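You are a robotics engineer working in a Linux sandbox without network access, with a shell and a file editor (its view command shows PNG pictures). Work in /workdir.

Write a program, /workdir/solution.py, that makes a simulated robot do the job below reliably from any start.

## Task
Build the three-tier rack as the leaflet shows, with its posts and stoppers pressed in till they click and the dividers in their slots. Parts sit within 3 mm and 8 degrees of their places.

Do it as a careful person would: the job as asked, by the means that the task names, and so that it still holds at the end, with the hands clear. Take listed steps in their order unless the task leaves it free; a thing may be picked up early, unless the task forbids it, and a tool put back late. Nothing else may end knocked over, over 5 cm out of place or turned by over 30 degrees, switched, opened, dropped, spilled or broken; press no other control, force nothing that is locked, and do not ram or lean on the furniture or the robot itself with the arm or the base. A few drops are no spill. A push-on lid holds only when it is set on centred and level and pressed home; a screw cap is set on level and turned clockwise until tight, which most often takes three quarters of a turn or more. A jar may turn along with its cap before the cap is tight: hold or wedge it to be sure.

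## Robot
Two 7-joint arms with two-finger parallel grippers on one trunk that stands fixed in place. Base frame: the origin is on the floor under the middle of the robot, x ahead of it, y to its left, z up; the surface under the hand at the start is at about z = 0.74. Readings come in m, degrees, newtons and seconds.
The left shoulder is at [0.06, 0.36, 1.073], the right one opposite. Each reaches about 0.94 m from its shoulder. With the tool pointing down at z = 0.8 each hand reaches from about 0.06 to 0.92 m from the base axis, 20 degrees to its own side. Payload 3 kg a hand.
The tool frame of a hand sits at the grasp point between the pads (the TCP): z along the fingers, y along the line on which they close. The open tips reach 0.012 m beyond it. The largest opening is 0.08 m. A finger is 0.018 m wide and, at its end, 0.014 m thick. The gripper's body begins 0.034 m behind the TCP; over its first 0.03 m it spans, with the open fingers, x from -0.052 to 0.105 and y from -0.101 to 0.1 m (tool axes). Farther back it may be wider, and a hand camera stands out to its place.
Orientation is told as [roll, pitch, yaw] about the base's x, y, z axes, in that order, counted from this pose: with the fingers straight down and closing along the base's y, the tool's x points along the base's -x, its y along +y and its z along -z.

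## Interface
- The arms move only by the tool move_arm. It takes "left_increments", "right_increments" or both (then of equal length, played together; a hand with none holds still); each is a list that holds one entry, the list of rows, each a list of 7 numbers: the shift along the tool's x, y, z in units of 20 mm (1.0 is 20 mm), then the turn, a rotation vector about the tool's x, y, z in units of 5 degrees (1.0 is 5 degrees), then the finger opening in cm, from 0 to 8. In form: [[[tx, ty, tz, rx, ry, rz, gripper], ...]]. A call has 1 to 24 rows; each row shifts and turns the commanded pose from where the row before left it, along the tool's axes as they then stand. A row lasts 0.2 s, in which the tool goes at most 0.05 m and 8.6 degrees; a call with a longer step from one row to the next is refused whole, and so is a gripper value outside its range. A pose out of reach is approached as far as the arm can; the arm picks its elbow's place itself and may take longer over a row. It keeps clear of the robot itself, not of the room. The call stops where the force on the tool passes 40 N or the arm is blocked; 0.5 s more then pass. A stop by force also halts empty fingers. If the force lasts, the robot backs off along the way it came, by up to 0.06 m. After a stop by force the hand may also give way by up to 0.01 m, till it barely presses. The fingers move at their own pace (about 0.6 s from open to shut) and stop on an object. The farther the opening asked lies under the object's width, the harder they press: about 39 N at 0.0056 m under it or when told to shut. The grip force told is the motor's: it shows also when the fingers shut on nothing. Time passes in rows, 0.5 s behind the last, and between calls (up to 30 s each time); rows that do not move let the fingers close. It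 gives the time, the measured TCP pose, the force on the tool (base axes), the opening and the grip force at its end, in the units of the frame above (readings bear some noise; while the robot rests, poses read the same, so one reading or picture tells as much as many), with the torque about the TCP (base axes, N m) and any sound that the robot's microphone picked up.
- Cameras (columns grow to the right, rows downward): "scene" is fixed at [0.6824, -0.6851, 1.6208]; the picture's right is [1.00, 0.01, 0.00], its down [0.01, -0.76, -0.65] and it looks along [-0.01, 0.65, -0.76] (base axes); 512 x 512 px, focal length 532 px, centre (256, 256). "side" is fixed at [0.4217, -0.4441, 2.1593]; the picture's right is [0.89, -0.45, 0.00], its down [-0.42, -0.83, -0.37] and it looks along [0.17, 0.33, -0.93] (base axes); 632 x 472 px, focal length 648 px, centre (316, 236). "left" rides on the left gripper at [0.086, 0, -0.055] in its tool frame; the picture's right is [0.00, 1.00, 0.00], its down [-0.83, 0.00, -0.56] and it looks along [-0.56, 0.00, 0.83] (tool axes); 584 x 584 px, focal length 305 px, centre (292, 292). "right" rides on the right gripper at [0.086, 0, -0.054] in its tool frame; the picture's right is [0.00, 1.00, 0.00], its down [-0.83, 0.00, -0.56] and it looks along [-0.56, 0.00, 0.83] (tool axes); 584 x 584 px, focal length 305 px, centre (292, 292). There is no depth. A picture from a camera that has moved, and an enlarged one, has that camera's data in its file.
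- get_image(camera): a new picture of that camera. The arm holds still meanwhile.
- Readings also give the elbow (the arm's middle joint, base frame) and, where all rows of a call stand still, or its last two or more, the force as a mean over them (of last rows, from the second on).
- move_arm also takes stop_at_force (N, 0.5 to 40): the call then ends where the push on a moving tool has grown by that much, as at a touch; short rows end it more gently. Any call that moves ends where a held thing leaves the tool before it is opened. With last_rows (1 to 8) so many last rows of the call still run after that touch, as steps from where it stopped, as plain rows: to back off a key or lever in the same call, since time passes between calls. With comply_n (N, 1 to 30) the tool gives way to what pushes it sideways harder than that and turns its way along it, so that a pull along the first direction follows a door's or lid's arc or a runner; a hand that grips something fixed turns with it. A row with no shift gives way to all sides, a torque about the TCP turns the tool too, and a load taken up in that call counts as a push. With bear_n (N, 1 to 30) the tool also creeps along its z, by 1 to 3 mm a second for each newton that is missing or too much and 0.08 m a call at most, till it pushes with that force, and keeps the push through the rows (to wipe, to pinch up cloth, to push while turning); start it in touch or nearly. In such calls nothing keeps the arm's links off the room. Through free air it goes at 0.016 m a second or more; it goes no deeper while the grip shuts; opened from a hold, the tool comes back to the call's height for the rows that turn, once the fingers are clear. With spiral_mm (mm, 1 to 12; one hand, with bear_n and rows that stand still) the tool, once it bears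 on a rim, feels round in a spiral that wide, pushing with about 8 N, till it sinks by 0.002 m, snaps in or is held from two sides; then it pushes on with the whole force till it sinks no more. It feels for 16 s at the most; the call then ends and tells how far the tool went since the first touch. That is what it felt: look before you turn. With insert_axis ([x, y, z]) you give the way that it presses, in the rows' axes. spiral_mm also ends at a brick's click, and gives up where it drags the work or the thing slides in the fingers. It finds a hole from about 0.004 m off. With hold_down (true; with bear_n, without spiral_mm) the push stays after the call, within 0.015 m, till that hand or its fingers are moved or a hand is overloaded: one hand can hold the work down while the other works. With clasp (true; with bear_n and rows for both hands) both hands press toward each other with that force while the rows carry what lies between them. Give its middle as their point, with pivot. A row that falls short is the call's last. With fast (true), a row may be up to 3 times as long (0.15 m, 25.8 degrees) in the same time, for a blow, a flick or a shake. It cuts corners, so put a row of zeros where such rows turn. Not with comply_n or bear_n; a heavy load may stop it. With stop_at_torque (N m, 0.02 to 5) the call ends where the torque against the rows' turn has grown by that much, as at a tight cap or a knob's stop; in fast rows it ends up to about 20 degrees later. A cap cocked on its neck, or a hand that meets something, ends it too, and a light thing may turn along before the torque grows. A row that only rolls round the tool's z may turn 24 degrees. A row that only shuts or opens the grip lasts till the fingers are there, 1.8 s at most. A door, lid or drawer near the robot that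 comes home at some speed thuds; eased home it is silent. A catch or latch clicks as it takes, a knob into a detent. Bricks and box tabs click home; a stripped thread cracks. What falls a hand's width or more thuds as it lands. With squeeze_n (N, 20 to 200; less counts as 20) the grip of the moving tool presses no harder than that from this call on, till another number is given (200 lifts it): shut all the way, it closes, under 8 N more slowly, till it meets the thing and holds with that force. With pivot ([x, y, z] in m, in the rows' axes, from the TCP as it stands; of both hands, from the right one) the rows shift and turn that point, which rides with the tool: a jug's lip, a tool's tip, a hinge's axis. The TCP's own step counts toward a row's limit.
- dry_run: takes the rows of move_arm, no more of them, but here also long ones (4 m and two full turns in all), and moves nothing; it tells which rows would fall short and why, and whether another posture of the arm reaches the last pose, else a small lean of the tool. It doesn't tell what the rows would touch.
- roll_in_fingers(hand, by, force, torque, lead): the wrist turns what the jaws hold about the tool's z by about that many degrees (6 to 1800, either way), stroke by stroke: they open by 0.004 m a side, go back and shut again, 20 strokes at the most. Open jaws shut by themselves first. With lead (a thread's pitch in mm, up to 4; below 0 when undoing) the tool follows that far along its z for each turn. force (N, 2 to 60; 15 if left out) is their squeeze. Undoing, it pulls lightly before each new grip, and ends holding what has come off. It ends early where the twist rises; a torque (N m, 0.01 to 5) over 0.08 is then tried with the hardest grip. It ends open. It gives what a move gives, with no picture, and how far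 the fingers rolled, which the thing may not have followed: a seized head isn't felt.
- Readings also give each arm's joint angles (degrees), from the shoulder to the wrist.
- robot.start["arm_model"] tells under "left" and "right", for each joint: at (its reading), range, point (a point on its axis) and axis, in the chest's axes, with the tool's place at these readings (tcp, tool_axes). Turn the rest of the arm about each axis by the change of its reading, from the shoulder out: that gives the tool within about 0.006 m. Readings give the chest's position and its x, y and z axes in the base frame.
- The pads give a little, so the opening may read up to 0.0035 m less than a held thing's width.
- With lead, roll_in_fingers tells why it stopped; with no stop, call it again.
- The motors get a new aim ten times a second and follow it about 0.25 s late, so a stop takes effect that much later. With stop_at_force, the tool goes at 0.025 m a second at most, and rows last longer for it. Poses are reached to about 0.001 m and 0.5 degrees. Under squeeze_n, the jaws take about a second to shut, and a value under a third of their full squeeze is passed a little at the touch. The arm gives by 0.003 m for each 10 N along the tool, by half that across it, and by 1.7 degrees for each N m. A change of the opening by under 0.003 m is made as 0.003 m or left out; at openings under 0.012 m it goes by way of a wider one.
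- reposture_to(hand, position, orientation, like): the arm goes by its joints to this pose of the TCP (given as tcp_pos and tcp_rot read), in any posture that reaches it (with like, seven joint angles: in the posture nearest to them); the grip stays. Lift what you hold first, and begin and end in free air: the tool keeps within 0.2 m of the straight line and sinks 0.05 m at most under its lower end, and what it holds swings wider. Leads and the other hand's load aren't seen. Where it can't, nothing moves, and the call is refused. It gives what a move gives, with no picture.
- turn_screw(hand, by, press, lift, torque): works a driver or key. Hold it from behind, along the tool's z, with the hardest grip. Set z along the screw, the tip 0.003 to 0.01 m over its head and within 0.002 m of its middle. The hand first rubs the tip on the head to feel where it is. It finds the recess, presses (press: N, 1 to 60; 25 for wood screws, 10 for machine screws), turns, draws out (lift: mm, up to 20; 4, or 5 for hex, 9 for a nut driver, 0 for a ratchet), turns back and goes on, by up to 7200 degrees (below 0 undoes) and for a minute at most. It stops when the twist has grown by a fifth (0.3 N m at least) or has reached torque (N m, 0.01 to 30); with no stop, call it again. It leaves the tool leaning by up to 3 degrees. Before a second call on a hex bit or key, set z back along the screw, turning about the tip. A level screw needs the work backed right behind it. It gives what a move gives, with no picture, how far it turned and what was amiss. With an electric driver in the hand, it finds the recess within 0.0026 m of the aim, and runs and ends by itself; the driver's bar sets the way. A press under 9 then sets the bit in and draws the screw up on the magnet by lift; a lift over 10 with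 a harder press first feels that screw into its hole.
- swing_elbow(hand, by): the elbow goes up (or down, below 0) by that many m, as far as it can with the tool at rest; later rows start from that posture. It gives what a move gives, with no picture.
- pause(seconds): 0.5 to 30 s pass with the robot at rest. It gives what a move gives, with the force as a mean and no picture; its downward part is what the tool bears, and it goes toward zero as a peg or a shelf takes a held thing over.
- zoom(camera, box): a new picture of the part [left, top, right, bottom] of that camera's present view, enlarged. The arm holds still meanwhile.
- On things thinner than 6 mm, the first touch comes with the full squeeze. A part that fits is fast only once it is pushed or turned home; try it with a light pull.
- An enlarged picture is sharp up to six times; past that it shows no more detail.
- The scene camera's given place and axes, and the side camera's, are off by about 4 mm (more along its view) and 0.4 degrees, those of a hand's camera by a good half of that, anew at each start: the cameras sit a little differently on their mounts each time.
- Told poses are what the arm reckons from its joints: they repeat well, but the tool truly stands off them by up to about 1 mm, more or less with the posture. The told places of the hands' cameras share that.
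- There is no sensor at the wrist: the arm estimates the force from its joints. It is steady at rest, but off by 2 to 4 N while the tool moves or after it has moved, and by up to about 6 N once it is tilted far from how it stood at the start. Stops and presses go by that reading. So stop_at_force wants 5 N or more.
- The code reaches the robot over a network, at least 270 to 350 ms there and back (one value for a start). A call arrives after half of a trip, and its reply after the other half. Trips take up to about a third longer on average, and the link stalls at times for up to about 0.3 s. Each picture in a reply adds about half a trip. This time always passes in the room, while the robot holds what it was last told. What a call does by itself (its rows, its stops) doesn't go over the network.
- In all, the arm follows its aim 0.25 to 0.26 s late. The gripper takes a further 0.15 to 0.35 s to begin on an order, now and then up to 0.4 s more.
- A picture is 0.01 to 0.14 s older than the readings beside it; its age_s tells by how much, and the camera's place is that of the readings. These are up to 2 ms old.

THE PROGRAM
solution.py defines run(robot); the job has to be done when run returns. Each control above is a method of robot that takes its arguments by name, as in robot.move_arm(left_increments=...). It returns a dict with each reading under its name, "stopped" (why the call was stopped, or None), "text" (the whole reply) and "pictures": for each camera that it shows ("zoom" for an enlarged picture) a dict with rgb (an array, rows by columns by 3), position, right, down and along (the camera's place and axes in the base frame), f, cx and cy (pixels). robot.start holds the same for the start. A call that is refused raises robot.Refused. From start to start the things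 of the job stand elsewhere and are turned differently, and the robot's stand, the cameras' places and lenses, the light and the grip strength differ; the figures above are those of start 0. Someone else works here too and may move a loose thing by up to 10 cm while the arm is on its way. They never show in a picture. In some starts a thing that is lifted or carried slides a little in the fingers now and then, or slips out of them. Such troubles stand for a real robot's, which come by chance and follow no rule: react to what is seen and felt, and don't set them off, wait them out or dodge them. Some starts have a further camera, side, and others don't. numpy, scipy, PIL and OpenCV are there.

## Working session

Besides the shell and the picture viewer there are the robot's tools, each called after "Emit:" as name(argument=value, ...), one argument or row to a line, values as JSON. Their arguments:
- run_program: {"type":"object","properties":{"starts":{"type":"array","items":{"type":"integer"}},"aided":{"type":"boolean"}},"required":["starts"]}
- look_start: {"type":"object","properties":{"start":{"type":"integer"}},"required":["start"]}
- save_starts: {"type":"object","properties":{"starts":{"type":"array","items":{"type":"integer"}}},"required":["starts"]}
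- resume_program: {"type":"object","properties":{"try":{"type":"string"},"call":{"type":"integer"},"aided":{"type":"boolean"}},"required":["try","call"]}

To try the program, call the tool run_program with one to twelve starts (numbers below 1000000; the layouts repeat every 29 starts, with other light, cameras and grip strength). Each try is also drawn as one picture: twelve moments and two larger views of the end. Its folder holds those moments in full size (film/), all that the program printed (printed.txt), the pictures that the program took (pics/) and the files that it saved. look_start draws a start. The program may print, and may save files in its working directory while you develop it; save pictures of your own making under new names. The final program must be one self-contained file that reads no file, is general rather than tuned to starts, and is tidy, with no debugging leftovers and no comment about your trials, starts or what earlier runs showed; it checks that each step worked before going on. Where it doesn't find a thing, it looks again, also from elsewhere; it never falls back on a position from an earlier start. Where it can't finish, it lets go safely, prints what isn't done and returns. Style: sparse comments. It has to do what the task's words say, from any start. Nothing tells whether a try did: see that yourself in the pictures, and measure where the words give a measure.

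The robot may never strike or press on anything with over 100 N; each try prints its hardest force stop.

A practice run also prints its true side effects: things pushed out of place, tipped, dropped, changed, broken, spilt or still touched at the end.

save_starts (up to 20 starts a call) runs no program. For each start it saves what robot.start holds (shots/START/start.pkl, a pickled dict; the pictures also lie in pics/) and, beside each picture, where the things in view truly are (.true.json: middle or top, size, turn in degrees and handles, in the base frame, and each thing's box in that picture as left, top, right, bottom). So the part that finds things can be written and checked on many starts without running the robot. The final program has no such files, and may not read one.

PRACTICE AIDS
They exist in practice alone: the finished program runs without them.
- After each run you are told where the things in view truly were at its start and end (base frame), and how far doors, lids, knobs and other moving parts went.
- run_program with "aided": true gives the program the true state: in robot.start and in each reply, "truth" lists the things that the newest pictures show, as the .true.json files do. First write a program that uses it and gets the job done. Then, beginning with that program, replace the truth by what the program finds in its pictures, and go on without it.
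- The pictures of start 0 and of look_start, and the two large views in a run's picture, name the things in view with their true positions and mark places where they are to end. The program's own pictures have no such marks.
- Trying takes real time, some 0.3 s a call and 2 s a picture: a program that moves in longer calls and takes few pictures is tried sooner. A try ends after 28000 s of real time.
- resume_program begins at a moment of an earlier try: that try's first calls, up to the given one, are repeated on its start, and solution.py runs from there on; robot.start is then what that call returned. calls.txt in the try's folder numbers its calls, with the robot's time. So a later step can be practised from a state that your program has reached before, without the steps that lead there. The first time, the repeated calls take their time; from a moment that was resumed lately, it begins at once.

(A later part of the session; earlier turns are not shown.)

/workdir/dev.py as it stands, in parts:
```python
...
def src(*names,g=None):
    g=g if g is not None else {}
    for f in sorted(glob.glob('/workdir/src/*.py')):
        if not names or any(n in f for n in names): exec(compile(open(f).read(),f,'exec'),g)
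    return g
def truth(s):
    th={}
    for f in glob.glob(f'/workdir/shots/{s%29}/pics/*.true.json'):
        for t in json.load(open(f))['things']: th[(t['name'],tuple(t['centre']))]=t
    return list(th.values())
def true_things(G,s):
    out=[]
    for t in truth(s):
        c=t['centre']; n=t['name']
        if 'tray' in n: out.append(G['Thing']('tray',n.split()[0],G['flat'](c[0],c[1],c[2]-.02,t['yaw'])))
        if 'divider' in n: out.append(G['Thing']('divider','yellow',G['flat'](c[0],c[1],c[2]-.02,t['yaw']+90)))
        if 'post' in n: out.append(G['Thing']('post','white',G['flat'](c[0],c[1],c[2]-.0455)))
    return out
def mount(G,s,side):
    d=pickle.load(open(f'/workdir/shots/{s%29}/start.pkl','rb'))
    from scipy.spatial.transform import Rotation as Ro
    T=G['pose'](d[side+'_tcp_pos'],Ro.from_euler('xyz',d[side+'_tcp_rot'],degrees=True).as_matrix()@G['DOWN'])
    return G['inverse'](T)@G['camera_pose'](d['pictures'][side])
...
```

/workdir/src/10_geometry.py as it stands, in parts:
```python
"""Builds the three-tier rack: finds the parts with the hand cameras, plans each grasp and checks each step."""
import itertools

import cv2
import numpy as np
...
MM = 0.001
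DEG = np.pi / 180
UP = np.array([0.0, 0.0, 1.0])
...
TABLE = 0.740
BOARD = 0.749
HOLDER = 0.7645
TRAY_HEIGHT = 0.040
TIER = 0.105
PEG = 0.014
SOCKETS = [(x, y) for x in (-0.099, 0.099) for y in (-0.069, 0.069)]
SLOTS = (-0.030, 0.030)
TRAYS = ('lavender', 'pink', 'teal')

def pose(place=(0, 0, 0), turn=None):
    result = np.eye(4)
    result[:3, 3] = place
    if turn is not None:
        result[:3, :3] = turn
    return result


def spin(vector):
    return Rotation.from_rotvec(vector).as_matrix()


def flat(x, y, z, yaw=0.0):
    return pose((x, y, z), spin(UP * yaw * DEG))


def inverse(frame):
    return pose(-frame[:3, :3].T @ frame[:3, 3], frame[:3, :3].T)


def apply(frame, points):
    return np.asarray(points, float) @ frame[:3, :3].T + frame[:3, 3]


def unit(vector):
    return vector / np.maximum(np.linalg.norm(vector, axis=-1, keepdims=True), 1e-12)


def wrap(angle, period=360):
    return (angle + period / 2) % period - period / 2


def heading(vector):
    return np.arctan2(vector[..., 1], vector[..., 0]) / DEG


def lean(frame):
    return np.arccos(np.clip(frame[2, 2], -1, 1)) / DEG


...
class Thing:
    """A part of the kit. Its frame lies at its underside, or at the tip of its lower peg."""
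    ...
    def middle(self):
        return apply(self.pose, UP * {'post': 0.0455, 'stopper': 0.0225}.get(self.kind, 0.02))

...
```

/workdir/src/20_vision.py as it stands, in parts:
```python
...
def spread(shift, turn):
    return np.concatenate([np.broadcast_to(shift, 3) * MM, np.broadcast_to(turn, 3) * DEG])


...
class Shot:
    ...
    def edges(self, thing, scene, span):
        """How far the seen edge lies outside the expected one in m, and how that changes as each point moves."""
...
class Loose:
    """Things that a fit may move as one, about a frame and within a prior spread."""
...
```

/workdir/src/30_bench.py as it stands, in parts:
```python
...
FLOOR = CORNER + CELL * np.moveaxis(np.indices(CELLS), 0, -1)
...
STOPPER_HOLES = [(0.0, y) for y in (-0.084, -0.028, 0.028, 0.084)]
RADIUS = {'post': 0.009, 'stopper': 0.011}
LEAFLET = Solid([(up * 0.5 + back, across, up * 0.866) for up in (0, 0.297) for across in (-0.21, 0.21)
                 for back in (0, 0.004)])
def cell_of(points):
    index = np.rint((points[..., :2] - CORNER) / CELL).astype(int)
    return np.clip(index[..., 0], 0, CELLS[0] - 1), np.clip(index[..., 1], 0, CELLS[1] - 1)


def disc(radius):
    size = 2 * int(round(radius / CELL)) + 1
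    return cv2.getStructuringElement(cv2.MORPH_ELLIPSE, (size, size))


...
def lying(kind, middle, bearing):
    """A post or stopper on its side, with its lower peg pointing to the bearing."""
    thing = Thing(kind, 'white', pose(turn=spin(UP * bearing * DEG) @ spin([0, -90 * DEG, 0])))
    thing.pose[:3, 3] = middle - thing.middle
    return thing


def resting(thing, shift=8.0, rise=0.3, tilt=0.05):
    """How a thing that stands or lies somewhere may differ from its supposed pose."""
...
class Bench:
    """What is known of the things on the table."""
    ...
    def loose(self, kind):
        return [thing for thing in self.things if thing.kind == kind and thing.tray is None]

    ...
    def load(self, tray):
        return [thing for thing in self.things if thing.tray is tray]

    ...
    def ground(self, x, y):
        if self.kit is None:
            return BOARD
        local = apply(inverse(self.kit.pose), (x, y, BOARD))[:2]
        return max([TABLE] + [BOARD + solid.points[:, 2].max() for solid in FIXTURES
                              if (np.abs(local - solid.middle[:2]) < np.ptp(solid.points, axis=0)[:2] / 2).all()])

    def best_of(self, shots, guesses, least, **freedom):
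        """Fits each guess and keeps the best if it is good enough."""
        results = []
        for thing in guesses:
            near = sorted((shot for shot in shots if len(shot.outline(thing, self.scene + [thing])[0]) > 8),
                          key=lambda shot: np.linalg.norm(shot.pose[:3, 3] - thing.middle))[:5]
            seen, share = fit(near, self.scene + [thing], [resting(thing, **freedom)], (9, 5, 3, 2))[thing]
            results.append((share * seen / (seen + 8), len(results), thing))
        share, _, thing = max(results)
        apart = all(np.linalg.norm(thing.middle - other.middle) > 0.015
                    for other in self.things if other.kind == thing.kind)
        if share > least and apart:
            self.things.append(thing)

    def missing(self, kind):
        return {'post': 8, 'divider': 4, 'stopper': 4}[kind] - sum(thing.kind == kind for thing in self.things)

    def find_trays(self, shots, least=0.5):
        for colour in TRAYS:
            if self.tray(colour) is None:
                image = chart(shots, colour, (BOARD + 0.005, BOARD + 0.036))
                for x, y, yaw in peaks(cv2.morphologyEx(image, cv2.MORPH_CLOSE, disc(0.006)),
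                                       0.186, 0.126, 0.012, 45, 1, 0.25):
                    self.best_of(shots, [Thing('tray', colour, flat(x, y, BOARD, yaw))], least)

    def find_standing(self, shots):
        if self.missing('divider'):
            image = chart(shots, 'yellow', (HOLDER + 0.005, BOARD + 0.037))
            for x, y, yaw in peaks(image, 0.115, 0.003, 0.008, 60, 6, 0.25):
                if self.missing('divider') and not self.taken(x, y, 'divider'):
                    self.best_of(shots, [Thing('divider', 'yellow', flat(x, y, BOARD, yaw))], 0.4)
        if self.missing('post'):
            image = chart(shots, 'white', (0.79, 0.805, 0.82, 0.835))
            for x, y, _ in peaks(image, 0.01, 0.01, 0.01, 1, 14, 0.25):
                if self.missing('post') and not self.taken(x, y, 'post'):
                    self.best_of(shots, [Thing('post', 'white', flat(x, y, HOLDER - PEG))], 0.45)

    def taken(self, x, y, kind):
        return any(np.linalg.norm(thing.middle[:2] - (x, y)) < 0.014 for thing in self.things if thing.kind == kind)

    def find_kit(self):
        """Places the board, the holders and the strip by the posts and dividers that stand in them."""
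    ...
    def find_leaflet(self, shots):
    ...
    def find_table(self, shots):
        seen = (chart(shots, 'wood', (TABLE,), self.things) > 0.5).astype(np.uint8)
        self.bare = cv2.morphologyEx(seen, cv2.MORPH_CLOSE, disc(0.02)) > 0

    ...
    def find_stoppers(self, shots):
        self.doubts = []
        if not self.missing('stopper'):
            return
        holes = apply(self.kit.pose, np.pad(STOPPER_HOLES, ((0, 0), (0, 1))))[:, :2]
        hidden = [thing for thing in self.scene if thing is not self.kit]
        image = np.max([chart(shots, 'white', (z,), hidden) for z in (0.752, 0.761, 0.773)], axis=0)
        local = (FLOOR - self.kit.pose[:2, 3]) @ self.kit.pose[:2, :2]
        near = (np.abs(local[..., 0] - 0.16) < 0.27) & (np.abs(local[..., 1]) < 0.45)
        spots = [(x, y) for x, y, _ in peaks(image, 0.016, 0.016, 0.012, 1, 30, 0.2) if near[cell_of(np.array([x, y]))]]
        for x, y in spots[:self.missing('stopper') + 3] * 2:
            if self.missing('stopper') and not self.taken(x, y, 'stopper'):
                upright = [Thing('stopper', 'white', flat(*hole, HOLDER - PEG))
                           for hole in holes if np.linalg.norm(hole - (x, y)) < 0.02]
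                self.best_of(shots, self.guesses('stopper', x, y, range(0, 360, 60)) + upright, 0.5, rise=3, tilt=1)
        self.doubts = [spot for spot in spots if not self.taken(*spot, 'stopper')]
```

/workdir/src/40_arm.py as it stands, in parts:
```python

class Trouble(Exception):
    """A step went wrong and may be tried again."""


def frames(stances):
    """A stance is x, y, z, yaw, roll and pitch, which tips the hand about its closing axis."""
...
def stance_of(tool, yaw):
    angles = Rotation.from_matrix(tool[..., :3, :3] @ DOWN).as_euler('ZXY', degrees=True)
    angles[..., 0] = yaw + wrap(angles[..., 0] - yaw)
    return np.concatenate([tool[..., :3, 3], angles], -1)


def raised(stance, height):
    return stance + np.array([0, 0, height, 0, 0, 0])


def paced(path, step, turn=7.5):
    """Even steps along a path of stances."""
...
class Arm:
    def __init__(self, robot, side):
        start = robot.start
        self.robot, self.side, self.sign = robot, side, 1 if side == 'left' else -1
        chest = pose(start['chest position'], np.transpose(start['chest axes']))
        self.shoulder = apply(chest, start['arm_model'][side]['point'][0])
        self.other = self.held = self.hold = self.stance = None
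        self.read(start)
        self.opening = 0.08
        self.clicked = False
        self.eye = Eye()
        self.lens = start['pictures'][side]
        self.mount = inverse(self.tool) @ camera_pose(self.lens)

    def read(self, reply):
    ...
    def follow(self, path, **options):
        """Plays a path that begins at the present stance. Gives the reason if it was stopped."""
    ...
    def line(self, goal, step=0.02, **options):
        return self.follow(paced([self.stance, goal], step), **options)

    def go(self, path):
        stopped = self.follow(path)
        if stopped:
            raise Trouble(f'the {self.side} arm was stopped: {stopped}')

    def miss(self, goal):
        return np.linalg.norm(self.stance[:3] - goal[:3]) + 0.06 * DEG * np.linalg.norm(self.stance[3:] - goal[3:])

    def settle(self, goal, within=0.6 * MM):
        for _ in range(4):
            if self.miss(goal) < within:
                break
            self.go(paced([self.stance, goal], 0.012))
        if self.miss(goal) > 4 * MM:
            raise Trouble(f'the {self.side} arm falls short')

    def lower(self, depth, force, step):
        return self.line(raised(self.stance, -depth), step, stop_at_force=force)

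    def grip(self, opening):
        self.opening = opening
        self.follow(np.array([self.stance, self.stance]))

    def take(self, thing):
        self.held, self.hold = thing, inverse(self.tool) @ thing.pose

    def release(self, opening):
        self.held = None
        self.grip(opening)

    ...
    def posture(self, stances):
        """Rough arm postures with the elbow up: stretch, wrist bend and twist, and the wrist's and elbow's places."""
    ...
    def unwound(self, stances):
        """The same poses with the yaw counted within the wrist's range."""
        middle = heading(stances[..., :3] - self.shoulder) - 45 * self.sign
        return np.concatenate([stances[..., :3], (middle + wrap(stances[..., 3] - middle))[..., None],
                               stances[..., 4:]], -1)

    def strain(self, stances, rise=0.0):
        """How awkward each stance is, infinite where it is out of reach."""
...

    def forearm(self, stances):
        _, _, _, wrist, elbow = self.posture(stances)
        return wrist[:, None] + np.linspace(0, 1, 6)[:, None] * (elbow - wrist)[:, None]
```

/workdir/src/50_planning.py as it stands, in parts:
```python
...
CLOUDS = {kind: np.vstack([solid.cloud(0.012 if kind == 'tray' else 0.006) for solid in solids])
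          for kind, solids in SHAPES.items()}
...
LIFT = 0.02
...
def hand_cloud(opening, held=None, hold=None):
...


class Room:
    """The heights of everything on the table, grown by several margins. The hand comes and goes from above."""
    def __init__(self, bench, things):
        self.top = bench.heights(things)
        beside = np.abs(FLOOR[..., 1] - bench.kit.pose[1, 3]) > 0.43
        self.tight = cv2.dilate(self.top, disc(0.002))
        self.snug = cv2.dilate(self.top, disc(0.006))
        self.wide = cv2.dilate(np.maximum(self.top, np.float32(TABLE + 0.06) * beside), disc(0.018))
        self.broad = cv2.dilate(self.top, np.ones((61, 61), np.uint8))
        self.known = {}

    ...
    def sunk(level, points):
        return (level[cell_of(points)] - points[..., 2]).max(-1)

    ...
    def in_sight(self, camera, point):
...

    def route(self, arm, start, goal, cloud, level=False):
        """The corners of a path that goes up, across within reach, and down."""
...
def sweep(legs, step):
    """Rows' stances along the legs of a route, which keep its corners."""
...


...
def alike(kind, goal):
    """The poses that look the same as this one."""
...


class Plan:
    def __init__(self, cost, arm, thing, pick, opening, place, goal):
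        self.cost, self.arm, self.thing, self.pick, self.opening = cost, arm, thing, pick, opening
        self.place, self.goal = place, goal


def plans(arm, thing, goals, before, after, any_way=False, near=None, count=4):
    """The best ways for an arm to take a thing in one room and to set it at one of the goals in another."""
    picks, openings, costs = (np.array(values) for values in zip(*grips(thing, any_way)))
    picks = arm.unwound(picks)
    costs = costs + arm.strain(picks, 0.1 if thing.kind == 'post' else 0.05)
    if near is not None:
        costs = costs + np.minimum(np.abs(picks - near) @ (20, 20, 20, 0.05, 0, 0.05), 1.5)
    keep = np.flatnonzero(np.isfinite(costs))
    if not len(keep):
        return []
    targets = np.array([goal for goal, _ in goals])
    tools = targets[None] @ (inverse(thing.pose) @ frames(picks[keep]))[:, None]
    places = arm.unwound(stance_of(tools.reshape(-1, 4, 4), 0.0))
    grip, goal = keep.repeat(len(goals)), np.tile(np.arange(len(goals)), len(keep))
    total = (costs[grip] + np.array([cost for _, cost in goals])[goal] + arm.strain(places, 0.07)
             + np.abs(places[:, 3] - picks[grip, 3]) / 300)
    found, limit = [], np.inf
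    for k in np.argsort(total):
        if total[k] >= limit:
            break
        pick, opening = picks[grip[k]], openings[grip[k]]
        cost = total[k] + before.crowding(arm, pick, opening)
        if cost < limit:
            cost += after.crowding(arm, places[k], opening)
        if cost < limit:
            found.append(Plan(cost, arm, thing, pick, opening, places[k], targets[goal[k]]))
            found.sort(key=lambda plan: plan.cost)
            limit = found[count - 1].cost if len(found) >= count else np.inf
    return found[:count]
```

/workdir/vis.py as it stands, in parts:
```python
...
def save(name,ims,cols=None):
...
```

View /tmp/m.png

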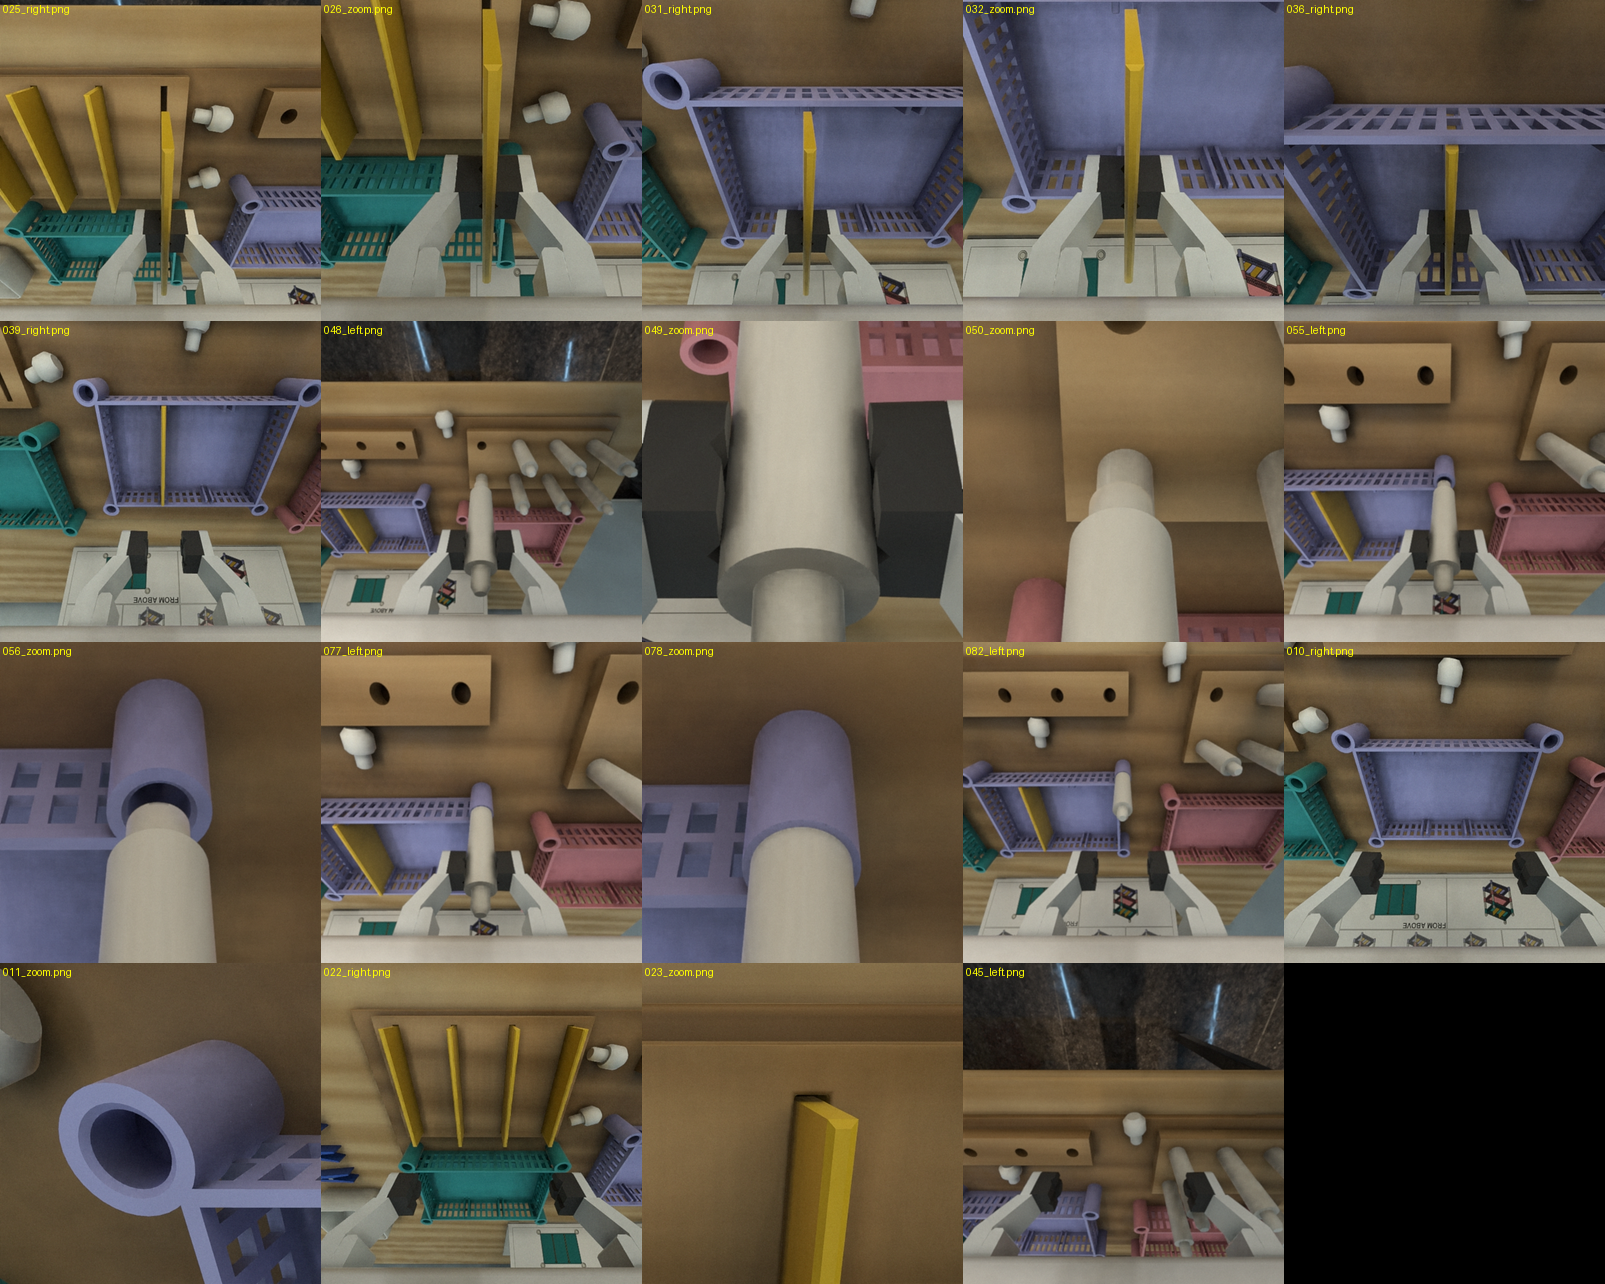

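```bash
cd /workdir && python3 - <<'EOF'
import re
p='src/30_bench.py'; s=open(p).read()
old=s[s.index('    def best_of('):s.index('    def missing(')]
new='''    def best_of(self, shots, guesses, instead=None, **freedom):
        """Fits each guess and gives the best with its score."""
        results, scene = [], [thing for thing in self.scene if thing is not instead]
        for thing in guesses:
            near = sorted((shot for shot in shots if len(shot.outline(thing, scene + [thing])[0]) > 8),
                          key=lambda shot: np.linalg.norm(shot.pose[:3, 3] - thing.middle))[:5]
            seen, share = fit(near, scene + [thing], [resting(thing, **freedom)], (9, 5, 3, 2))[thing]
            results.append((thing, share * seen / (seen + 8)))
        return max(results, key=lambda result: result[1])

    def admit(self, shots, guesses, least, **freedom):
        thing, score = self.best_of(shots, guesses, **freedom)
        if score > least and not self.taken(*thing.middle[:2], thing.kind):
            self.things.append(thing)

    def confirm(self, shots, thing):
        """Corrects the pose of a loose thing. Tells whether it is still there."""
        guesses, freedom = [Thing(thing.kind, thing.colour, thing.pose)], {}
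        if thing.kind in RADIUS and lean(thing.pose) > 30:
            bearings = heading(-thing.pose[:3, 2]) + np.arange(0, 360, 60 if thing.kind == 'stopper' else 180)
            guesses, freedom = guesses + self.guesses(thing.kind, *thing.middle[:2], bearings), dict(rise=1.5, tilt=1)
        found, score = self.best_of(shots, guesses, thing, **freedom)
        note(f'   confirm {thing} {score:.2f} moved', mm(found.middle - thing.middle), 'lean', round(lean(found.pose)), 'turn', round(wrap(heading(found.pose[:3, 1]) - heading(thing.pose[:3, 1])), 1))  #D
        if score > 0.45:
            thing.pose = found.pose
        return score > 0.45

'''
s=s.replace(old,new)
s=s.replace("self.best_of(shots, [Thing('tray'","self.admit(shots, [Thing('tray'").replace("self.best_of(shots, [Thing('divider'","self.admit(shots, [Thing('divider'").replace("self.best_of(shots, [Thing('post'","self.admit(shots, [Thing('post'").replace("self.best_of(shots, self.guesses(","self.admit(shots, self.guesses(")
s=s.replace("return {'post': 8, 'divider': 4, 'stopper': 4}[kind] - sum(","return COUNTS[kind] - sum(")
s=s.replace("RADIUS = {","COUNTS = {'tray': 3, 'post': 8, 'divider': 4, 'stopper': 4}\nRADIUS = {")
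s=s.replace("return any(np.linalg.norm(thing.middle[:2] - (x, y)) < 0.014 for thing in self.things if thing.kind == kind)","return any(np.linalg.norm(thing.middle[:2] - (x, y)) < 0.014 for thing in self.loose(kind))")
open(p,'w').write(s)

p='src/40_arm.py'; s=open(p).read()
s=s.replace('''    def forearm(self, stances):''','''    def aimed(self, point, yaw, pitch, distance, gaze=34):
        """The stance that shows a point at this angle from the fingers' direction."""
        stance = np.array([0, 0, 0, yaw, 0, pitch], float)
        stance[:3] = point - apply(frames(stance)[0], self.mount[:3, 3] + distance * spin([0, -gaze * DEG, 0]) @ UP)
        return stance

    def bulk(self, stances):
        """Balls that cover the arm and what it holds."""
        balls = BALLS
        if self.held:
            cloud = apply(self.hold, CLOUDS[self.held.kind])
            balls = np.vstack([balls, np.pad(cloud[::len(cloud) // 30], ((0, 0), (0, 1)), constant_values=0.02)])
        hand = np.vstack([apply(tool, balls[:, :3]) for tool in frames(stances)])
        forearm = self.forearm(stances).reshape(-1, 3)
        radii = np.tile(balls[:, 3], len(hand) // len(balls))
        return np.vstack([hand, forearm]), np.concatenate([radii, np.full(len(forearm), 0.075)])

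    def gap(self, stances):
        """How far these stances keep from the other arm."""
        (mine, my_radii), (its, its_radii) = self.bulk(stances), self.other.bulk(self.other.stance)
        return (np.linalg.norm(mine[:, None] - its, axis=2) - my_radii[:, None] - its_radii).min()

    def forearm(self, stances):''')
s=s.replace('''

class Trouble(Exception):''','''

BALLS = MM * np.array([(0, -35, -5, 32), (0, 35, -5, 32), (0, -70, -70, 48), (0, 0, -70, 55), (0, 70, -70, 48),
                       (85, 0, -72, 38), (0, 0, -140, 80), (0, 0, -210, 70)])


class Trouble(Exception):''')
s=s.replace('''        self.opening = 0.08
''','''        self.opening = 0.08
        self.parked = np.array([0.40, 0.52 * self.sign, 1.10, -20 * self.sign, 0, 0])
''')
open(p,'w').write(s)

p='src/50_planning.py'; s=open(p).read()
s=s.replace('''        beside = np.abs(FLOOR[..., 1] - bench.kit.pose[1, 3]) > 0.43
''','''        unknown = np.abs(FLOOR[..., 1] - bench.kit.pose[1, 3]) > 0.43 if bench.kit else True
''').replace("np.float32(TABLE + 0.06) * beside","np.float32(TABLE + 0.1) * unknown")
open(p,'w').write(s)
EOF
cat > src/05_dev.py <<'EOF'
EOF
rm src/05_dev.py
cat > src/15_dev.py <<'EOF'
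import time as _time  #D
_LOG = {'file': None, 'pic': 0}  #D
np.set_printoptions(precision=4, suppress=True, linewidth=200)  #D
def note(*words):  #D
    if _LOG['file'] is None: _LOG['file'] = open('log.txt', 'w')  #D
    print(*words, file=_LOG['file'], flush=True)  #D
def mm(v): return np.round(np.asarray(v) * 1000, 1).tolist()  #D
def st(s): return '(' + ' '.join(f'{v:.4f}' for v in s[:3]) + ' ' + ' '.join(f'{v:.1f}' for v in s[3:]) + ')'  #D
def note_reply(arm, reply, target, options):  #D
    heard = [l for l in reply['text'].split('\n') if not l.startswith(('left', 'right', 't:', 'chest', 'stopped'))]  #D
    note(f"      t{reply['t']:.0f} {arm.side[0]}", st(arm.stance), 'err', mm(arm.stance[:3] - target[:3]), np.round(arm.stance[3:] - target[3:], 1).tolist(), 'F', arm.force.tolist(), 'w', arm.width, 'q', np.rint(arm.joints).astype(int).tolist(), options or '', (reply['stopped'] or '')[:110], ' '.join(heard)[:200])  #D
def note_picture(name, shots, things, scene):  #D
    from PIL import Image  #D
    ims = []  #D
    for sh in shots:  #D
        im = np.clip(sh.rgb, 0, 255).astype(np.uint8).copy()  #D
        for t in things:  #D
            px = sh.outline(t, scene)[1]; off = sh.edges(t, scene, 2 * MM)[2]  #D
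            for q, o in zip(px, off): cv2.circle(im, tuple(int(round((v - .5) * 8)) for v in q), 7, (0, 255, 0) if np.isfinite(o) else (255, 0, 0), -1, cv2.LINE_AA, 3)  #D
        ims.append(cv2.resize(im, (584, 584)))  #D
    _LOG['pic'] += 1  #D
    Image.fromarray(np.hstack(ims)).save(f"v{_LOG['pic']:03d}_{name}.jpg", quality=88)  #D
    note(f"   picture v{_LOG['pic']:03d}_{name}")  #D
EOF
cat > src/60_job.py <<'EOF'


PEGS = [flat(x, y, TRAY_HEIGHT - PEG) for x, y in SOCKETS]
SEATS = {'divider': [flat(x, 0, 0.004, 90) for x in SLOTS], 'post': PEGS, 'stopper': PEGS, 'tray': [flat(0, 0, TIER)]}
STEPS = [('divider', 'lavender'), ('post', 'lavender'), ('tray', 'lavender'), ('post', 'pink'), ('tray', 'pink'),
         ('divider', 'teal'), ('stopper', 'teal')]
DEPTH = {'divider': 0.036, 'post': PEG, 'stopper': PEG, 'tray': 0.012}
WIDTH = {'divider': (0.002, 0.007), 'post': (0.014, 0.021), 'stopper': (0.014, 0.046), 'tray': (0.0012, 0.008)}
VIEWS = [(0, -15), (90, 0), (170, 25)]


class Job:
    def __init__(self, robot):
        self.arms = self.left, self.right = Arm(robot, 'left'), Arm(robot, 'right')
        self.left.other, self.right.other = self.right, self.left
        self.bench = Bench()
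        self.site = None

    def room(self, without=()):
        held = [arm.held for arm in self.arms]
        return Room(self.bench, [thing for thing in self.bench.things if thing not in held and thing not in without])

    def way(self, arm, goal, room):
        level = arm.held is not None and arm.held.kind == 'tray'
        cloud = hand_cloud(arm.opening, arm.held, arm.hold)
        return sweep(room.route(arm, arm.stance, goal, cloud, level), 0.03 if arm.held else 0.045)

    def travel(self, arm, goal):
        room = self.room()
        path = self.way(arm, goal, room)
        if arm.gap(path) < 0.02 and arm.other.miss(arm.other.parked) > 0.02:
            arm.other.go(self.way(arm.other, arm.other.parked, room))
        arm.go(path)
        if arm.miss(goal) > 0.01:
            raise Trouble(f'the {arm.side} arm falls short')

    def look(self, arm, point, turn, pitch, distance=0.27):
        room, cloud = self.room(), hand_cloud(0.08)
        stance = arm.aimed(point, -arm.sign * turn, pitch, distance, 22)
        stance[2] = max(stance[2], 0.94)
        for _ in range(100):
            if arm.posture(stance)[0][0] > 0.685:
                stance[:2] -= 0.005 * unit(stance[:2] - arm.shoulder[:2])
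            elif room.sunk(room.wide, apply(frames(stance)[0], cloud)) > -LIFT:
                stance[2] += 0.01
        self.travel(arm, stance)
        return arm.shot()

    def survey(self):
        bench = self.bench
        shots = []
        for x, y in ((0.56, 0.23), (0.66, 0.34), (0.5, 0.14)):
            for arm in self.arms:
                self.travel(arm, np.array([x, arm.sign * y - 0.03, 1.1, 0, 0, 0]))
                shots.append(arm.shot())
            bench.find_trays(shots, 0.15)
            if not bench.missing('tray'):
                break
        else:
            raise Trouble('a tray is not to be seen')
        trays = sorted(bench.things, key=lambda tray: -tray.middle[1])
        for arm, tray in ((self.left, trays[0]), (self.right, trays[2])):
            shots += [self.look(arm, tray.middle - (0.04, 0, 0), *view) for view in VIEWS]
        shots.append(self.look(self.right, trays[1].middle, 170, 25, 0.33))
        drifts = {shot: spread(0.5, 0.04) for shot in shots}
        fit(shots, bench.scene, [resting(thing) for thing in bench.things], (8, 4, 2), drifts, spread(2.5, 0.25))
        bench.find_standing(shots)
        bench.find_kit()
        if bench.kit is None:
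            raise Trouble('the posts and dividers are not to be seen')
        fit(shots, bench.scene, [resting(thing) for thing in bench.things], (4, 2), drifts, spread(2.5, 0.25))
        bench.find_leaflet(shots)
        bench.find_table(shots)
        bench.find_stoppers(shots)
        note_bench(bench)  #D
        self.search(bench.doubts[:3])

    def search(self, spots):
        """Looks round these spots, and then over the whole board, till every part is found."""
        bench, shots = self.bench, []
        spots = list(spots) + [apply(bench.kit.pose, (0.12, y, 0))[:2] for y in (0, 0.28, -0.28)]
        for x, y in spots:
            if not any(bench.missing(kind) for kind in COUNTS):
                return
            note('search', x, y, {kind: bench.missing(kind) for kind in COUNTS})  #D
            free = [arm for arm in self.arms if not arm.held]
            arm = min(free, key=lambda arm: abs(y - arm.shoulder[1]))
            shots += [self.look(arm, (x, y, BOARD), *view) for view in VIEWS]
            bench.find_trays(shots)
            bench.find_standing(shots)
            bench.find_stoppers(shots)
            note_bench(bench)  #D

    def choose(self, things, goals, any_way=False, before=None, after=None):
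        """The best plan for taking one of these things to one of these goals, if there is any."""
        before, found = before or self.room(), []
        for thing in things:
            later = after or self.room([thing])
            for plan in itertools.chain(*(plans(arm, thing, goals, before, later, any_way) for arm in self.arms)):
                plan.cost -= 3 * plan.arm.sign * thing.middle[1] * (thing.kind == 'post')
                found.append(plan)
        return min(found, key=lambda plan: plan.cost, default=None)

    def pick(self, plan):
        arm, thing = plan.arm, plan.thing
        note(f'pick {thing} at', thing.middle, arm.side, f'cost {plan.cost:.2f}', st(plan.pick), '->', st(plan.place))  #D
        above = {'post': 0.045, 'tray': 0.06}.get(thing.kind, 0.04)
        for _ in range(3):
            arm.opening = 0.08 if thing.kind in RADIUS else 0.05
            seen_from = raised(plan.pick, above)
            self.travel(arm, seen_from)
            shot = arm.shot()
            there = self.bench.confirm([shot], thing)
            note_picture(f'pick_{thing.kind}', [shot], [thing], self.bench.scene)  #D
            if not there:
                self.lose(thing)
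            options = plans(arm, thing, plan.goals, self.room(), self.room([thing]), plan.any_way, plan.pick, 1)
            if not options:
                raise Trouble(f'the {thing} does not lie as it seemed')
            plan = options[0]
            if arm.miss(raised(plan.pick, above)) < 0.015:
                break
        arm.opening = plan.opening
        self.travel(arm, raised(plan.pick, above))
        arm.settle(raised(plan.pick, above - 0.012))
        if arm.line(plan.pick, 0.005, stop_at_force=10) and arm.miss(plan.pick) > 4 * MM:
            raise Trouble(f'the fingers met something on the way to the {thing}')
        arm.grip(0.0)
        if not WIDTH[thing.kind][0] < arm.width < WIDTH[thing.kind][1]:
            raise Trouble(f'the fingers missed the {thing}')
        aside = apply(inverse(arm.tool), plan.pick[:3]) * (1, 0, 1)
        plan.home = thing.pose
        thing.pose = arm.tool @ pose(aside) @ inverse(frames(plan.pick)[0]) @ thing.pose
        arm.take(thing)
        arm.go(paced([arm.stance, raised(arm.stance, 0.03)], 0.008))
        return plan

    def lose(self, thing):
        self.bench.things.remove(thing)
        self.search([thing.middle[:2]])
        raise Trouble(f'the {thing} was not where it had been')

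    def watch(self, arm, point):
        """Brings the free hand to where its camera sees the other hand's work from the side."""
        helper, room = arm.other, self.room()
        helper.opening = 0.08
        stances = [helper.aimed(point, yaw, slope - 56, distance) for yaw in range(0, 360, 15)
                   for slope in (20, 30, 40) for distance in (0.26, 0.32, 0.4)]
        stances = np.vstack([helper.stance, helper.unwound(np.array(stances))])
        cameras = frames(stances) @ helper.mount
        sight = point - cameras[:, :3, 3]
        distance = np.linalg.norm(sight, axis=1)
        costs = (0.5 * helper.strain(stances) + 4 * distance + 4 * (1 - np.abs(unit(sight) @ arm.tool[:3, 1]))
                 + np.minimum([3 * helper.miss(stance) for stance in stances], 0.5))
        costs[(unit(sight) * cameras[:, :3, 2]).sum(1) < 0.95] = np.inf
        for k in np.argsort(costs)[:np.isfinite(costs).sum()]:
            if (helper.gap(stances[k]) > 0.03 and room.in_sight(cameras[k, :3, 3], point)
                    and room.sunk(room.wide, apply(frames(stances[k])[0], hand_cloud(0.08))) < -LIFT):
                path = self.way(helper, stances[k], room)
                if helper.gap(path) > 0.01:
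                    note(f'   watch {k} cost {costs[k]:.2f}', st(stances[k]))  #D
                    if k:
                        helper.go(path)
                    return True
        note('   no watch')  #D
        return False

    def inspect(self, arm, tier, point, watched):
        """Measures how the held part lies in the fingers, and where the tier stands."""
        thing, bench = arm.held, self.bench
        shots = [arm.shot()]
        if watched:
            shots.append(arm.other.shot(point, 0.16 if thing.kind in RADIUS else 0.3))
        groups = [Loose([thing], arm.tool, spread((4, 0.6, 4), (1.5, 8, 2)))]
        if tier:
            groups.append(Loose([tier] + bench.load(tier), tier.pose, spread((4, 4, 0.5), (0.1, 0.1, 2))))
        before = thing.pose, tier.pose if tier else np.eye(4)  #D
        quality = fit(shots, bench.scene, groups, (10, 6, 3, 2, 2), {shot: spread(1.5, 0.15) for shot in shots[1:]})
        note('   inspect', [(str(t), q[0], round(q[1], 2)) for t, q in quality.items()][:3], 'held', twist(inverse(arm.tool) @ thing.pose @ inverse(before[0]) @ arm.tool), 'tier', twist(inverse(before[1]) @ tier.pose) if tier else '', 'drift', twist(shots[-1].drift))  #D
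        note_picture(f'insp_{thing.kind}', shots, list(quality), bench.scene)  #D
        arm.take(thing)
        if quality[thing][1] < 0.35 or (tier and quality[tier][1] < 0.35):
            raise Trouble(f'the {thing} or its place does not show as expected')

    def place(self, plan, tier=None):
        """Sets the held part at its goal, on a tier of the rack or else on the table."""
        arm, thing = plan.arm, plan.thing
        base = tier.pose if tier else np.eye(4)
        seat = inverse(base) @ plan.goal
        depth = DEPTH[thing.kind] if tier or thing.kind != 'tray' else 0.0

        def goal():
            return tier.pose @ seat if tier else seat

        def stance(height):
            return raised(stance_of(goal() @ inverse(arm.hold), plan.place[3]), height)

        def height():
            return thing.middle[2] - Thing(thing.kind, '', goal()).middle[2]

        self.travel(arm, stance(depth + LIFT))
        point = apply(goal(), (0, 0, 0)) + UP * (depth + LIFT)
        watched = self.watch(arm, point)
        for attempt in range(4):
            for _ in range(3):
                self.inspect(arm, tier, point, watched)
                off = arm.miss(stance(depth + LIFT))
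                if off < 5 * MM:
                    break
                arm.settle(stance(depth + LIFT))
            arm.clicked = False
            arm.settle(stance(depth + 0.005))
            arm.line(stance(-0.005), 0.0025, stop_at_force=7)
            note(f'   down to {height() * 1000:.1f} mm, aside', mm(thing.pose[:2, 3] - goal()[:2, 3]))  #D
            if height() < 3.5 * MM:
                break
            arm.go(paced([arm.stance, stance(depth + LIFT)], 0.008))
        else:
            raise Trouble(f'the {thing} does not go into its place')
        if tier and thing.kind in RADIUS:
            for force in (16, 24, 32):
                if not arm.clicked:
                    arm.lower(0.004 + force * 0.6 * MM, force, 0.0012)
            note(f'   pressed to {height() * 1000:.1f} mm, clicked', arm.clicked)  #D
            if not arm.clicked:
                raise Trouble(f'the {thing} does not click')
        arm.ease()
        arm.release(plan.opening)
        thing.pose, thing.tray = goal(), tier
        arm.go(paced([arm.stance, raised(arm.stance, 0.045)], 0.012))
        shots = [arm.other.shot(point, 0.16 if thing.kind in RADIUS else 0.3) if watched else arm.shot()]
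        if tier:
            self.verify(shots, thing)
        elif not self.bench.confirm([arm.shot()], thing):
            self.lose(thing)

    def verify(self, shots, thing):
        tier, seat = thing.tray, thing.pose
        groups = [Loose([thing], seat, spread(2, 1.5)), Loose([tier], tier.pose, spread(0.01, 0.01))]
        quality = fit(shots, self.bench.scene, groups, (6, 3, 2), {shot: spread(3, 0.3) for shot in shots})
        note('   verify', [(str(t), q[0], round(q[1], 2)) for t, q in quality.items()], twist(inverse(seat) @ thing.pose))  #D
        note_picture(f'done_{thing.kind}', shots, list(quality), self.bench.scene)  #D
        thing.pose = seat

    def effort(self, frame):
        """How hard the sockets of a base standing here are to reach, infinite unless all are over the board."""
        sockets = apply(frame, [seat[:3, 3] for seat in PEGS])[:, :2]
        if any(self.bench.ground(x, y) != BOARD for x, y in sockets):
            return np.inf
        reach = np.min([np.linalg.norm(sockets - arm.shoulder[:2], axis=1) for arm in self.arms], axis=0)
        return ((np.maximum(reach - 0.76, 0) / 0.08) ** 2).sum()

    def covered(self, frame):
        local = [apply(inverse(frame), stopper.middle) for stopper in self.bench.loose('stopper')]
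        return [stopper for stopper, (x, y, _) in zip(self.bench.loose('stopper'), local)
                if abs(x) < 0.135 and abs(y) < 0.105]

    def choose_site(self):
        bench = self.bench
        base = bench.tray('lavender')
        room = self.room([base] + bench.loose('stopper'))
        sites = [(self.effort(base.pose), base.pose)]
        for x, y in itertools.product((0.1125, 0.125, 0.14, 0.16), np.arange(-0.08, 0.09, 0.02)):
            frame = bench.kit.pose @ flat(x, y, 0, 90)
            outline = apply(frame, CLOUDS['tray']) * (1, 1, 0) + UP * BOARD
            if room.sunk(room.snug, outline) < MM:
                cramped = room.sunk(room.wide, outline) > 0.02
                sites.append((self.effort(frame) + 1.5 + 0.7 * len(self.covered(frame)) + cramped + 3 * abs(y), frame))
        note('sites', round(sites[0][0], 2), round(min(cost for cost, _ in sites), 2))  #D
        return min(sites, key=lambda site: site[0])[1]

    def finished(self, stoppers):
        """The room as it will be when only these stoppers are left to fit."""
        top = self.site @ flat(0, 0, 2 * TIER)
        rack = [Thing('tray', '', top)] + [Thing('divider', '', top @ seat) for seat in SEATS['divider']]
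        return Room(self.bench, rack + stoppers)

    def staging(self, stopper, seats):
        """Places to lay a stopper, from where it goes well into one of these seats."""
        bench = self.bench
        others = [thing for thing in bench.things if thing.kind == 'stopper' and thing is not stopper]
        now, later = self.room([stopper]), self.finished(others)
        sockets = [(goal, 0) for seat in seats for goal in alike('stopper', self.site @ flat(0, 0, 2 * TIER) @ seat)]
        top = np.maximum(now.top, later.top)
        even = cv2.dilate(top, disc(0.022)) - cv2.erode(top, disc(0.018)) < MM
        even &= (top < BOARD + MM) & (cv2.erode(bench.bare.astype(np.uint8), disc(0.016)) > 0)
        spots = apply(bench.kit.pose, [(x, y, 0) for x in (-0.058, 0.0, 0.05, 0.1, 0.14, 0.18)
                                       for y in np.arange(-0.32, 0.33, 0.04)])
        spots = sorted(spots[even[cell_of(spots)]], key=lambda spot: np.linalg.norm(spot - stopper.middle))
        goals = []
        for spot, bearing in itertools.product(spots[:16], (0, -70, 70)):
            ghost = lying('stopper', (*spot[:2], top[cell_of(spot)] + RADIUS['stopper']), bearing)
            plan = self.choose([ghost], sockets, before=later, after=later)
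            if plan:
                goals.append((ghost.pose, plan.cost + 2 * np.linalg.norm(spot - stopper.middle)))
        return goals

    def relay(self, stopper, seats):
        goals = self.staging(stopper, seats)
        return self.choose([stopper], goals, any_way=True) if goals else None

    def clear_stoppers(self):
        """Moves away the stoppers that the rack would cover or make hard to take."""
        base = self.bench.tray('lavender')
        for stopper in self.bench.loose('stopper'):
            later = self.finished(self.bench.loose('stopper'))
            plan = self.choose([stopper], [(stopper.pose, 0)], True, later, later)
            if plan is None or plan.cost > 5 or (self.site is not base.pose and stopper in self.covered(self.site)):
                plan = self.relay(stopper, PEGS)
                note('clear', stopper.middle, plan and plan.cost)  #D
                if plan:
                    self.place(self.pick(plan))

    def set_base(self):
        base = self.bench.tray('lavender')
        self.site = self.choose_site()
        self.clear_stoppers()
        if self.site is not base.pose and not self.covered(self.site):
            plan = self.choose([base], [(goal, 0) for goal in alike('tray', self.site)])
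            if plan:
                self.place(self.pick(plan))

    def fill(self, kind, tier, seat):
        bench = self.bench
        self.site = bench.tray('lavender').pose
        if kind != 'stopper':
            self.clear_stoppers()
        above = TRAYS[(TRAYS.index(tier.colour) + 1) % 3]
        things = [thing for thing in bench.loose(kind) if kind != 'tray' or thing.colour == above]
        if not things:
            self.search([])
            raise Trouble(f'no {kind} is to be found')
        goals = [(goal, 0) for goal in alike(kind, tier.pose @ seat)]
        plan = self.choose(things, goals)
        if kind == 'stopper' and (plan is None or plan.cost > 5):
            relays = [relay for relay in (self.relay(thing, [seat]) for thing in things) if relay]
            relay = min(relays, key=lambda relay: relay.cost, default=None)
            if relay and (plan is None or relay.cost < plan.cost):
                self.place(self.pick(relay))
                plan = self.choose(things, goals)
        if plan is None:
            raise Trouble(f'no {kind} can be brought to its place')
        self.place(self.pick(plan), tier)

    def recover(self):
        for arm in self.arms:
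            if arm.held:
                raise GiveUp('a part is still in the hand')
            arm.release(max(arm.opening, arm.width + 0.012) if arm.opening < 0.06 else arm.opening)
            arm.follow(paced([arm.stance, raised(arm.stance, 0.04)], 0.012))

    def persist(self, step, *arguments):
        for _ in range(4):
            try:
                return step(*arguments)
            except Trouble as trouble:
                print(f'Trying again: {trouble}.')
                note('TROUBLE', trouble)  #D
                self.recover()
        raise GiveUp('a step keeps failing')

    def build(self):
        self.survey()
        self.persist(self.set_base)
        for kind, colour in STEPS:
            tier = self.bench.tray(colour)
            for seat in sorted(SEATS[kind], key=lambda seat: -(tier.pose @ seat)[0, 3]):
                note('STEP', kind, colour, (tier.pose @ seat)[:3, 3])  #D
                self.persist(self.fill, kind, tier, seat)
        for arm in self.arms:
            self.travel(arm, arm.parked)


class GiveUp(Exception):
    """The job cannot be finished."""


def run(robot):
    job = Job(robot)
    try:
        job.build()
        print('The rack is built.')
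    except (GiveUp, Trouble) as reason:
        print(f'The rack is not finished: {reason}.')
        note('GIVEUP', reason)  #D
EOF
cat >> src/15_dev.py <<'EOF'
def twist(T): return mm(T[:3, 3]) + np.round(Rotation.from_matrix(T[:3, :3]).as_rotvec(degrees=True), 1).tolist()  #D
def note_bench(b):  #D
    note('bench', {k: len(b.loose(k)) for k in ('tray', 'post', 'divider', 'stopper')}, 'kit', b.kit.pose[:2, 3], 'leaflet', b.leaflet and b.leaflet.pose[:2, 3], 'doubts', len(b.doubts))  #D
    for t in b.loose('tray') + b.loose('stopper'): note('   ', t, t.middle, 'lean', round(lean(t.pose)), 'head', round(heading(t.pose[:3, 0] if t.kind == 'tray' else -t.pose[:3, 2]), 1))  #D
EOF
python3 - <<'EOF'
p='/workdir/src/40_arm.py'; s=open(p).read()
s=s.replace('''    def grip(self, opening):''','''    def ease(self):
        """Takes the push off what the hand has set down."""
        for _ in range(3):
            if self.force[2] > 6:
                self.line(raised(self.stance, (self.force[2] - 3) * 0.35 * MM))

    def grip(self, opening):''')
open(p,'w').write(s)
p='/workdir/src/50_planning.py'; s=open(p).read()
old=s[s.index('class Plan:'):s.index('def plans(')]
s=s.replace(old,'''@dataclass
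class Plan:
    cost: float
    arm: Arm
    thing: Thing
    pick: np.ndarray
    opening: float
    place: np.ndarray
    goal: np.ndarray
    goals: list
    any_way: bool


''').replace("targets[goal[k]]))","targets[goal[k]], goals, any_way))")
open(p,'w').write(s)
p='/workdir/src/10_geometry.py'; s=open(p).read()
s=s.replace("import itertools\n","import itertools\nfrom dataclasses import dataclass\n")
open(p,'w').write(s)
EOF
cat > build.sh <<'EOF'
#!/bin/sh
# build.sh [final]
cd /workdir
if [ "$1" = final ]; then cat src/*.py | grep -v '  #D$' > solution.py; else cat src/*.py > solution.py; fi
python3 -c "import ast;ast.parse(open('solution.py').read())" && wc -l solution.py
EOF
chmod +x build.sh; ./build.sh
cat > t_plan.py <<'EOF'
# planning only: teleports things
import sys,time,pickle,os
from dev import *
os.chdir('/tmp')
G=src(); globals().update(G)
class Rb:
    def __init__(s,n): s.start=pickle.load(open(f'/workdir/shots/{n}/start.pkl','rb'))
B=pickle.load(open('/tmp/benches.pkl','rb'))
class J(Job):
    def pick(s,p): return p
    def place(s,p,tier=None):
        s.out.append(f"{p.thing.kind[0]}{'' if tier else '*'}{p.arm.side[0].upper()}{p.cost:.1f}({p.pick[5]:.0f},{p.place[5]:.0f})")
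        p.thing.pose,p.thing.tray=p.goal,tier
    def survey(s): pass
    def travel(s,*a): pass
    def search(s,*a): pass
    def recover(s): raise GiveUp('trouble')
for n in map(int,sys.argv[1:]) if sys.argv[1:] else range(29):
    j=J(Rb(n)); b=j.bench; j.out=[]; t0=time.time()
    if n in B:
        th,kit,leaf,b.bare=B[n]; b.things=[Thing(*t) for t in th]; b.find_kit()
    else:
        b.things=true_things(G,n); b.find_kit(); leaf=b.kit.pose@flat(.345,0,-.009)
        loc=(FLOOR-b.kit.pose[:2,3])@b.kit.pose[:2,:2]; b.bare=(loc[...,0]>-.08)&(abs(loc[...,1])<.42)
        for t in truth(n):
            if 'stopper' in t['name'] and t['tilt']>45: b.things.append(lying('stopper',np.array(t['centre']),t['yaw']))
        for h in STOPPER_HOLES[:b.missing('stopper')]: b.things.append(Thing('stopper','white',b.kit.pose@flat(*h,HOLDER-PEG-BOARD)))
    b.leaflet=Thing('tray','white',leaf); b.leaflet.solids=[LEAFLET]
    try: j.build()
    except GiveUp as e: j.out.append('FAIL')
    print(n,f'{time.time()-t0:.0f}s',*j.out,flush=True)
EOF
timeout 560 python3 t_plan.py 23 4 13 17 19 21 22 28
```

```text
1427 solution.py
Trying again: no stopper can be brought to its place.
23 82s s*R2.9(0,0) dR0.6(0,-0) dR0.2(0,-0) pL0.1(-12,-12) pR1.1(-12,-12) pL-0.9(0,-0) pL0.2(-12,-12) tL1.4(-12,-12) pL0.7(-24,-24) pR1.3(-12,-12) pL-0.4(0,-0) pL0.4(-24,-24) tR0.1(0,0) dR1.2(0,-0) dR1.3(0,-0) sL2.6(35,-55) sR2.5(45,-46) sL3.4(0,90) FAIL
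Trying again: no stopper can be brought to its place.
4 76s dR0.1(0,0) dR0.4(0,0) pR1.0(-12,-12) pL0.2(-12,-12) pL0.0(-12,-12) pL-0.7(0,0) tL1.4(-12,-12) pR1.1(-12,-12) pL0.5(-12,-12) pL0.4(-12,-12) pL-0.4(0,-0) tR0.9(-12,-12) dR0.8(0,0) dR1.6(0,0) s*R4.0(24,25) sR2.9(-12,78) FAIL
Trying again: no stopper can be brought to its place.
13 82s s*R3.9(12,11) t*R0.1(0,-0) dR0.1(0,0) dR0.1(0,0) pR0.3(0,-0) pL0.6(-12,-12) pR0.7(0,-0) pL-0.6(0,-0) tL1.4(-12,-12) pR0.9(0,-0) pL0.8(-24,-24) pL0.9(-24,-24) pL-0.1(0,0) tR0.1(0,0) dR0.9(0,-0) dR2.7(-12,-12) sR1.5(35,-40) sL2.2(45,-45) sR2.3(35,-55) FAIL
Trying again: no stopper can be brought to its place.
17 126s dR0.2(0,-0) dR0.1(0,-0) pL-0.3(0,0) pR0.6(0,-0) pL-0.7(0,-0) pL-0.4(0,-0) tL1.2(-12,-12) pL-0.1(-12,-12) pL1.0(-35,-35) pL-0.2(0,0) pL0.1(-12,-12) tR0.4(-12,-12) dR1.3(0,-0) dR0.9(0,-0) s*R3.3(0,-0) sL2.1(45,-45) FAIL
Trying again: no stopper can be brought to its place.
19 159s dL0.8(-12,-12) dR0.7(0,-0) pL0.6(24,24) pL0.4(-24,-24) pL-0.9(0,0) pL-0.9(0,0) tL0.4(12,12) pL0.5(35,35) pL0.4(-24,-24) pL-0.6(0,0) pL-0.2(0,-0) tR0.3(-12,-12) dL1.5(-24,-24) dR1.8(24,24) s*L3.4(0,-0) sL2.7(24,-66) FAIL
Trying again: no divider can be brought to its place.
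21 14s FAIL
```

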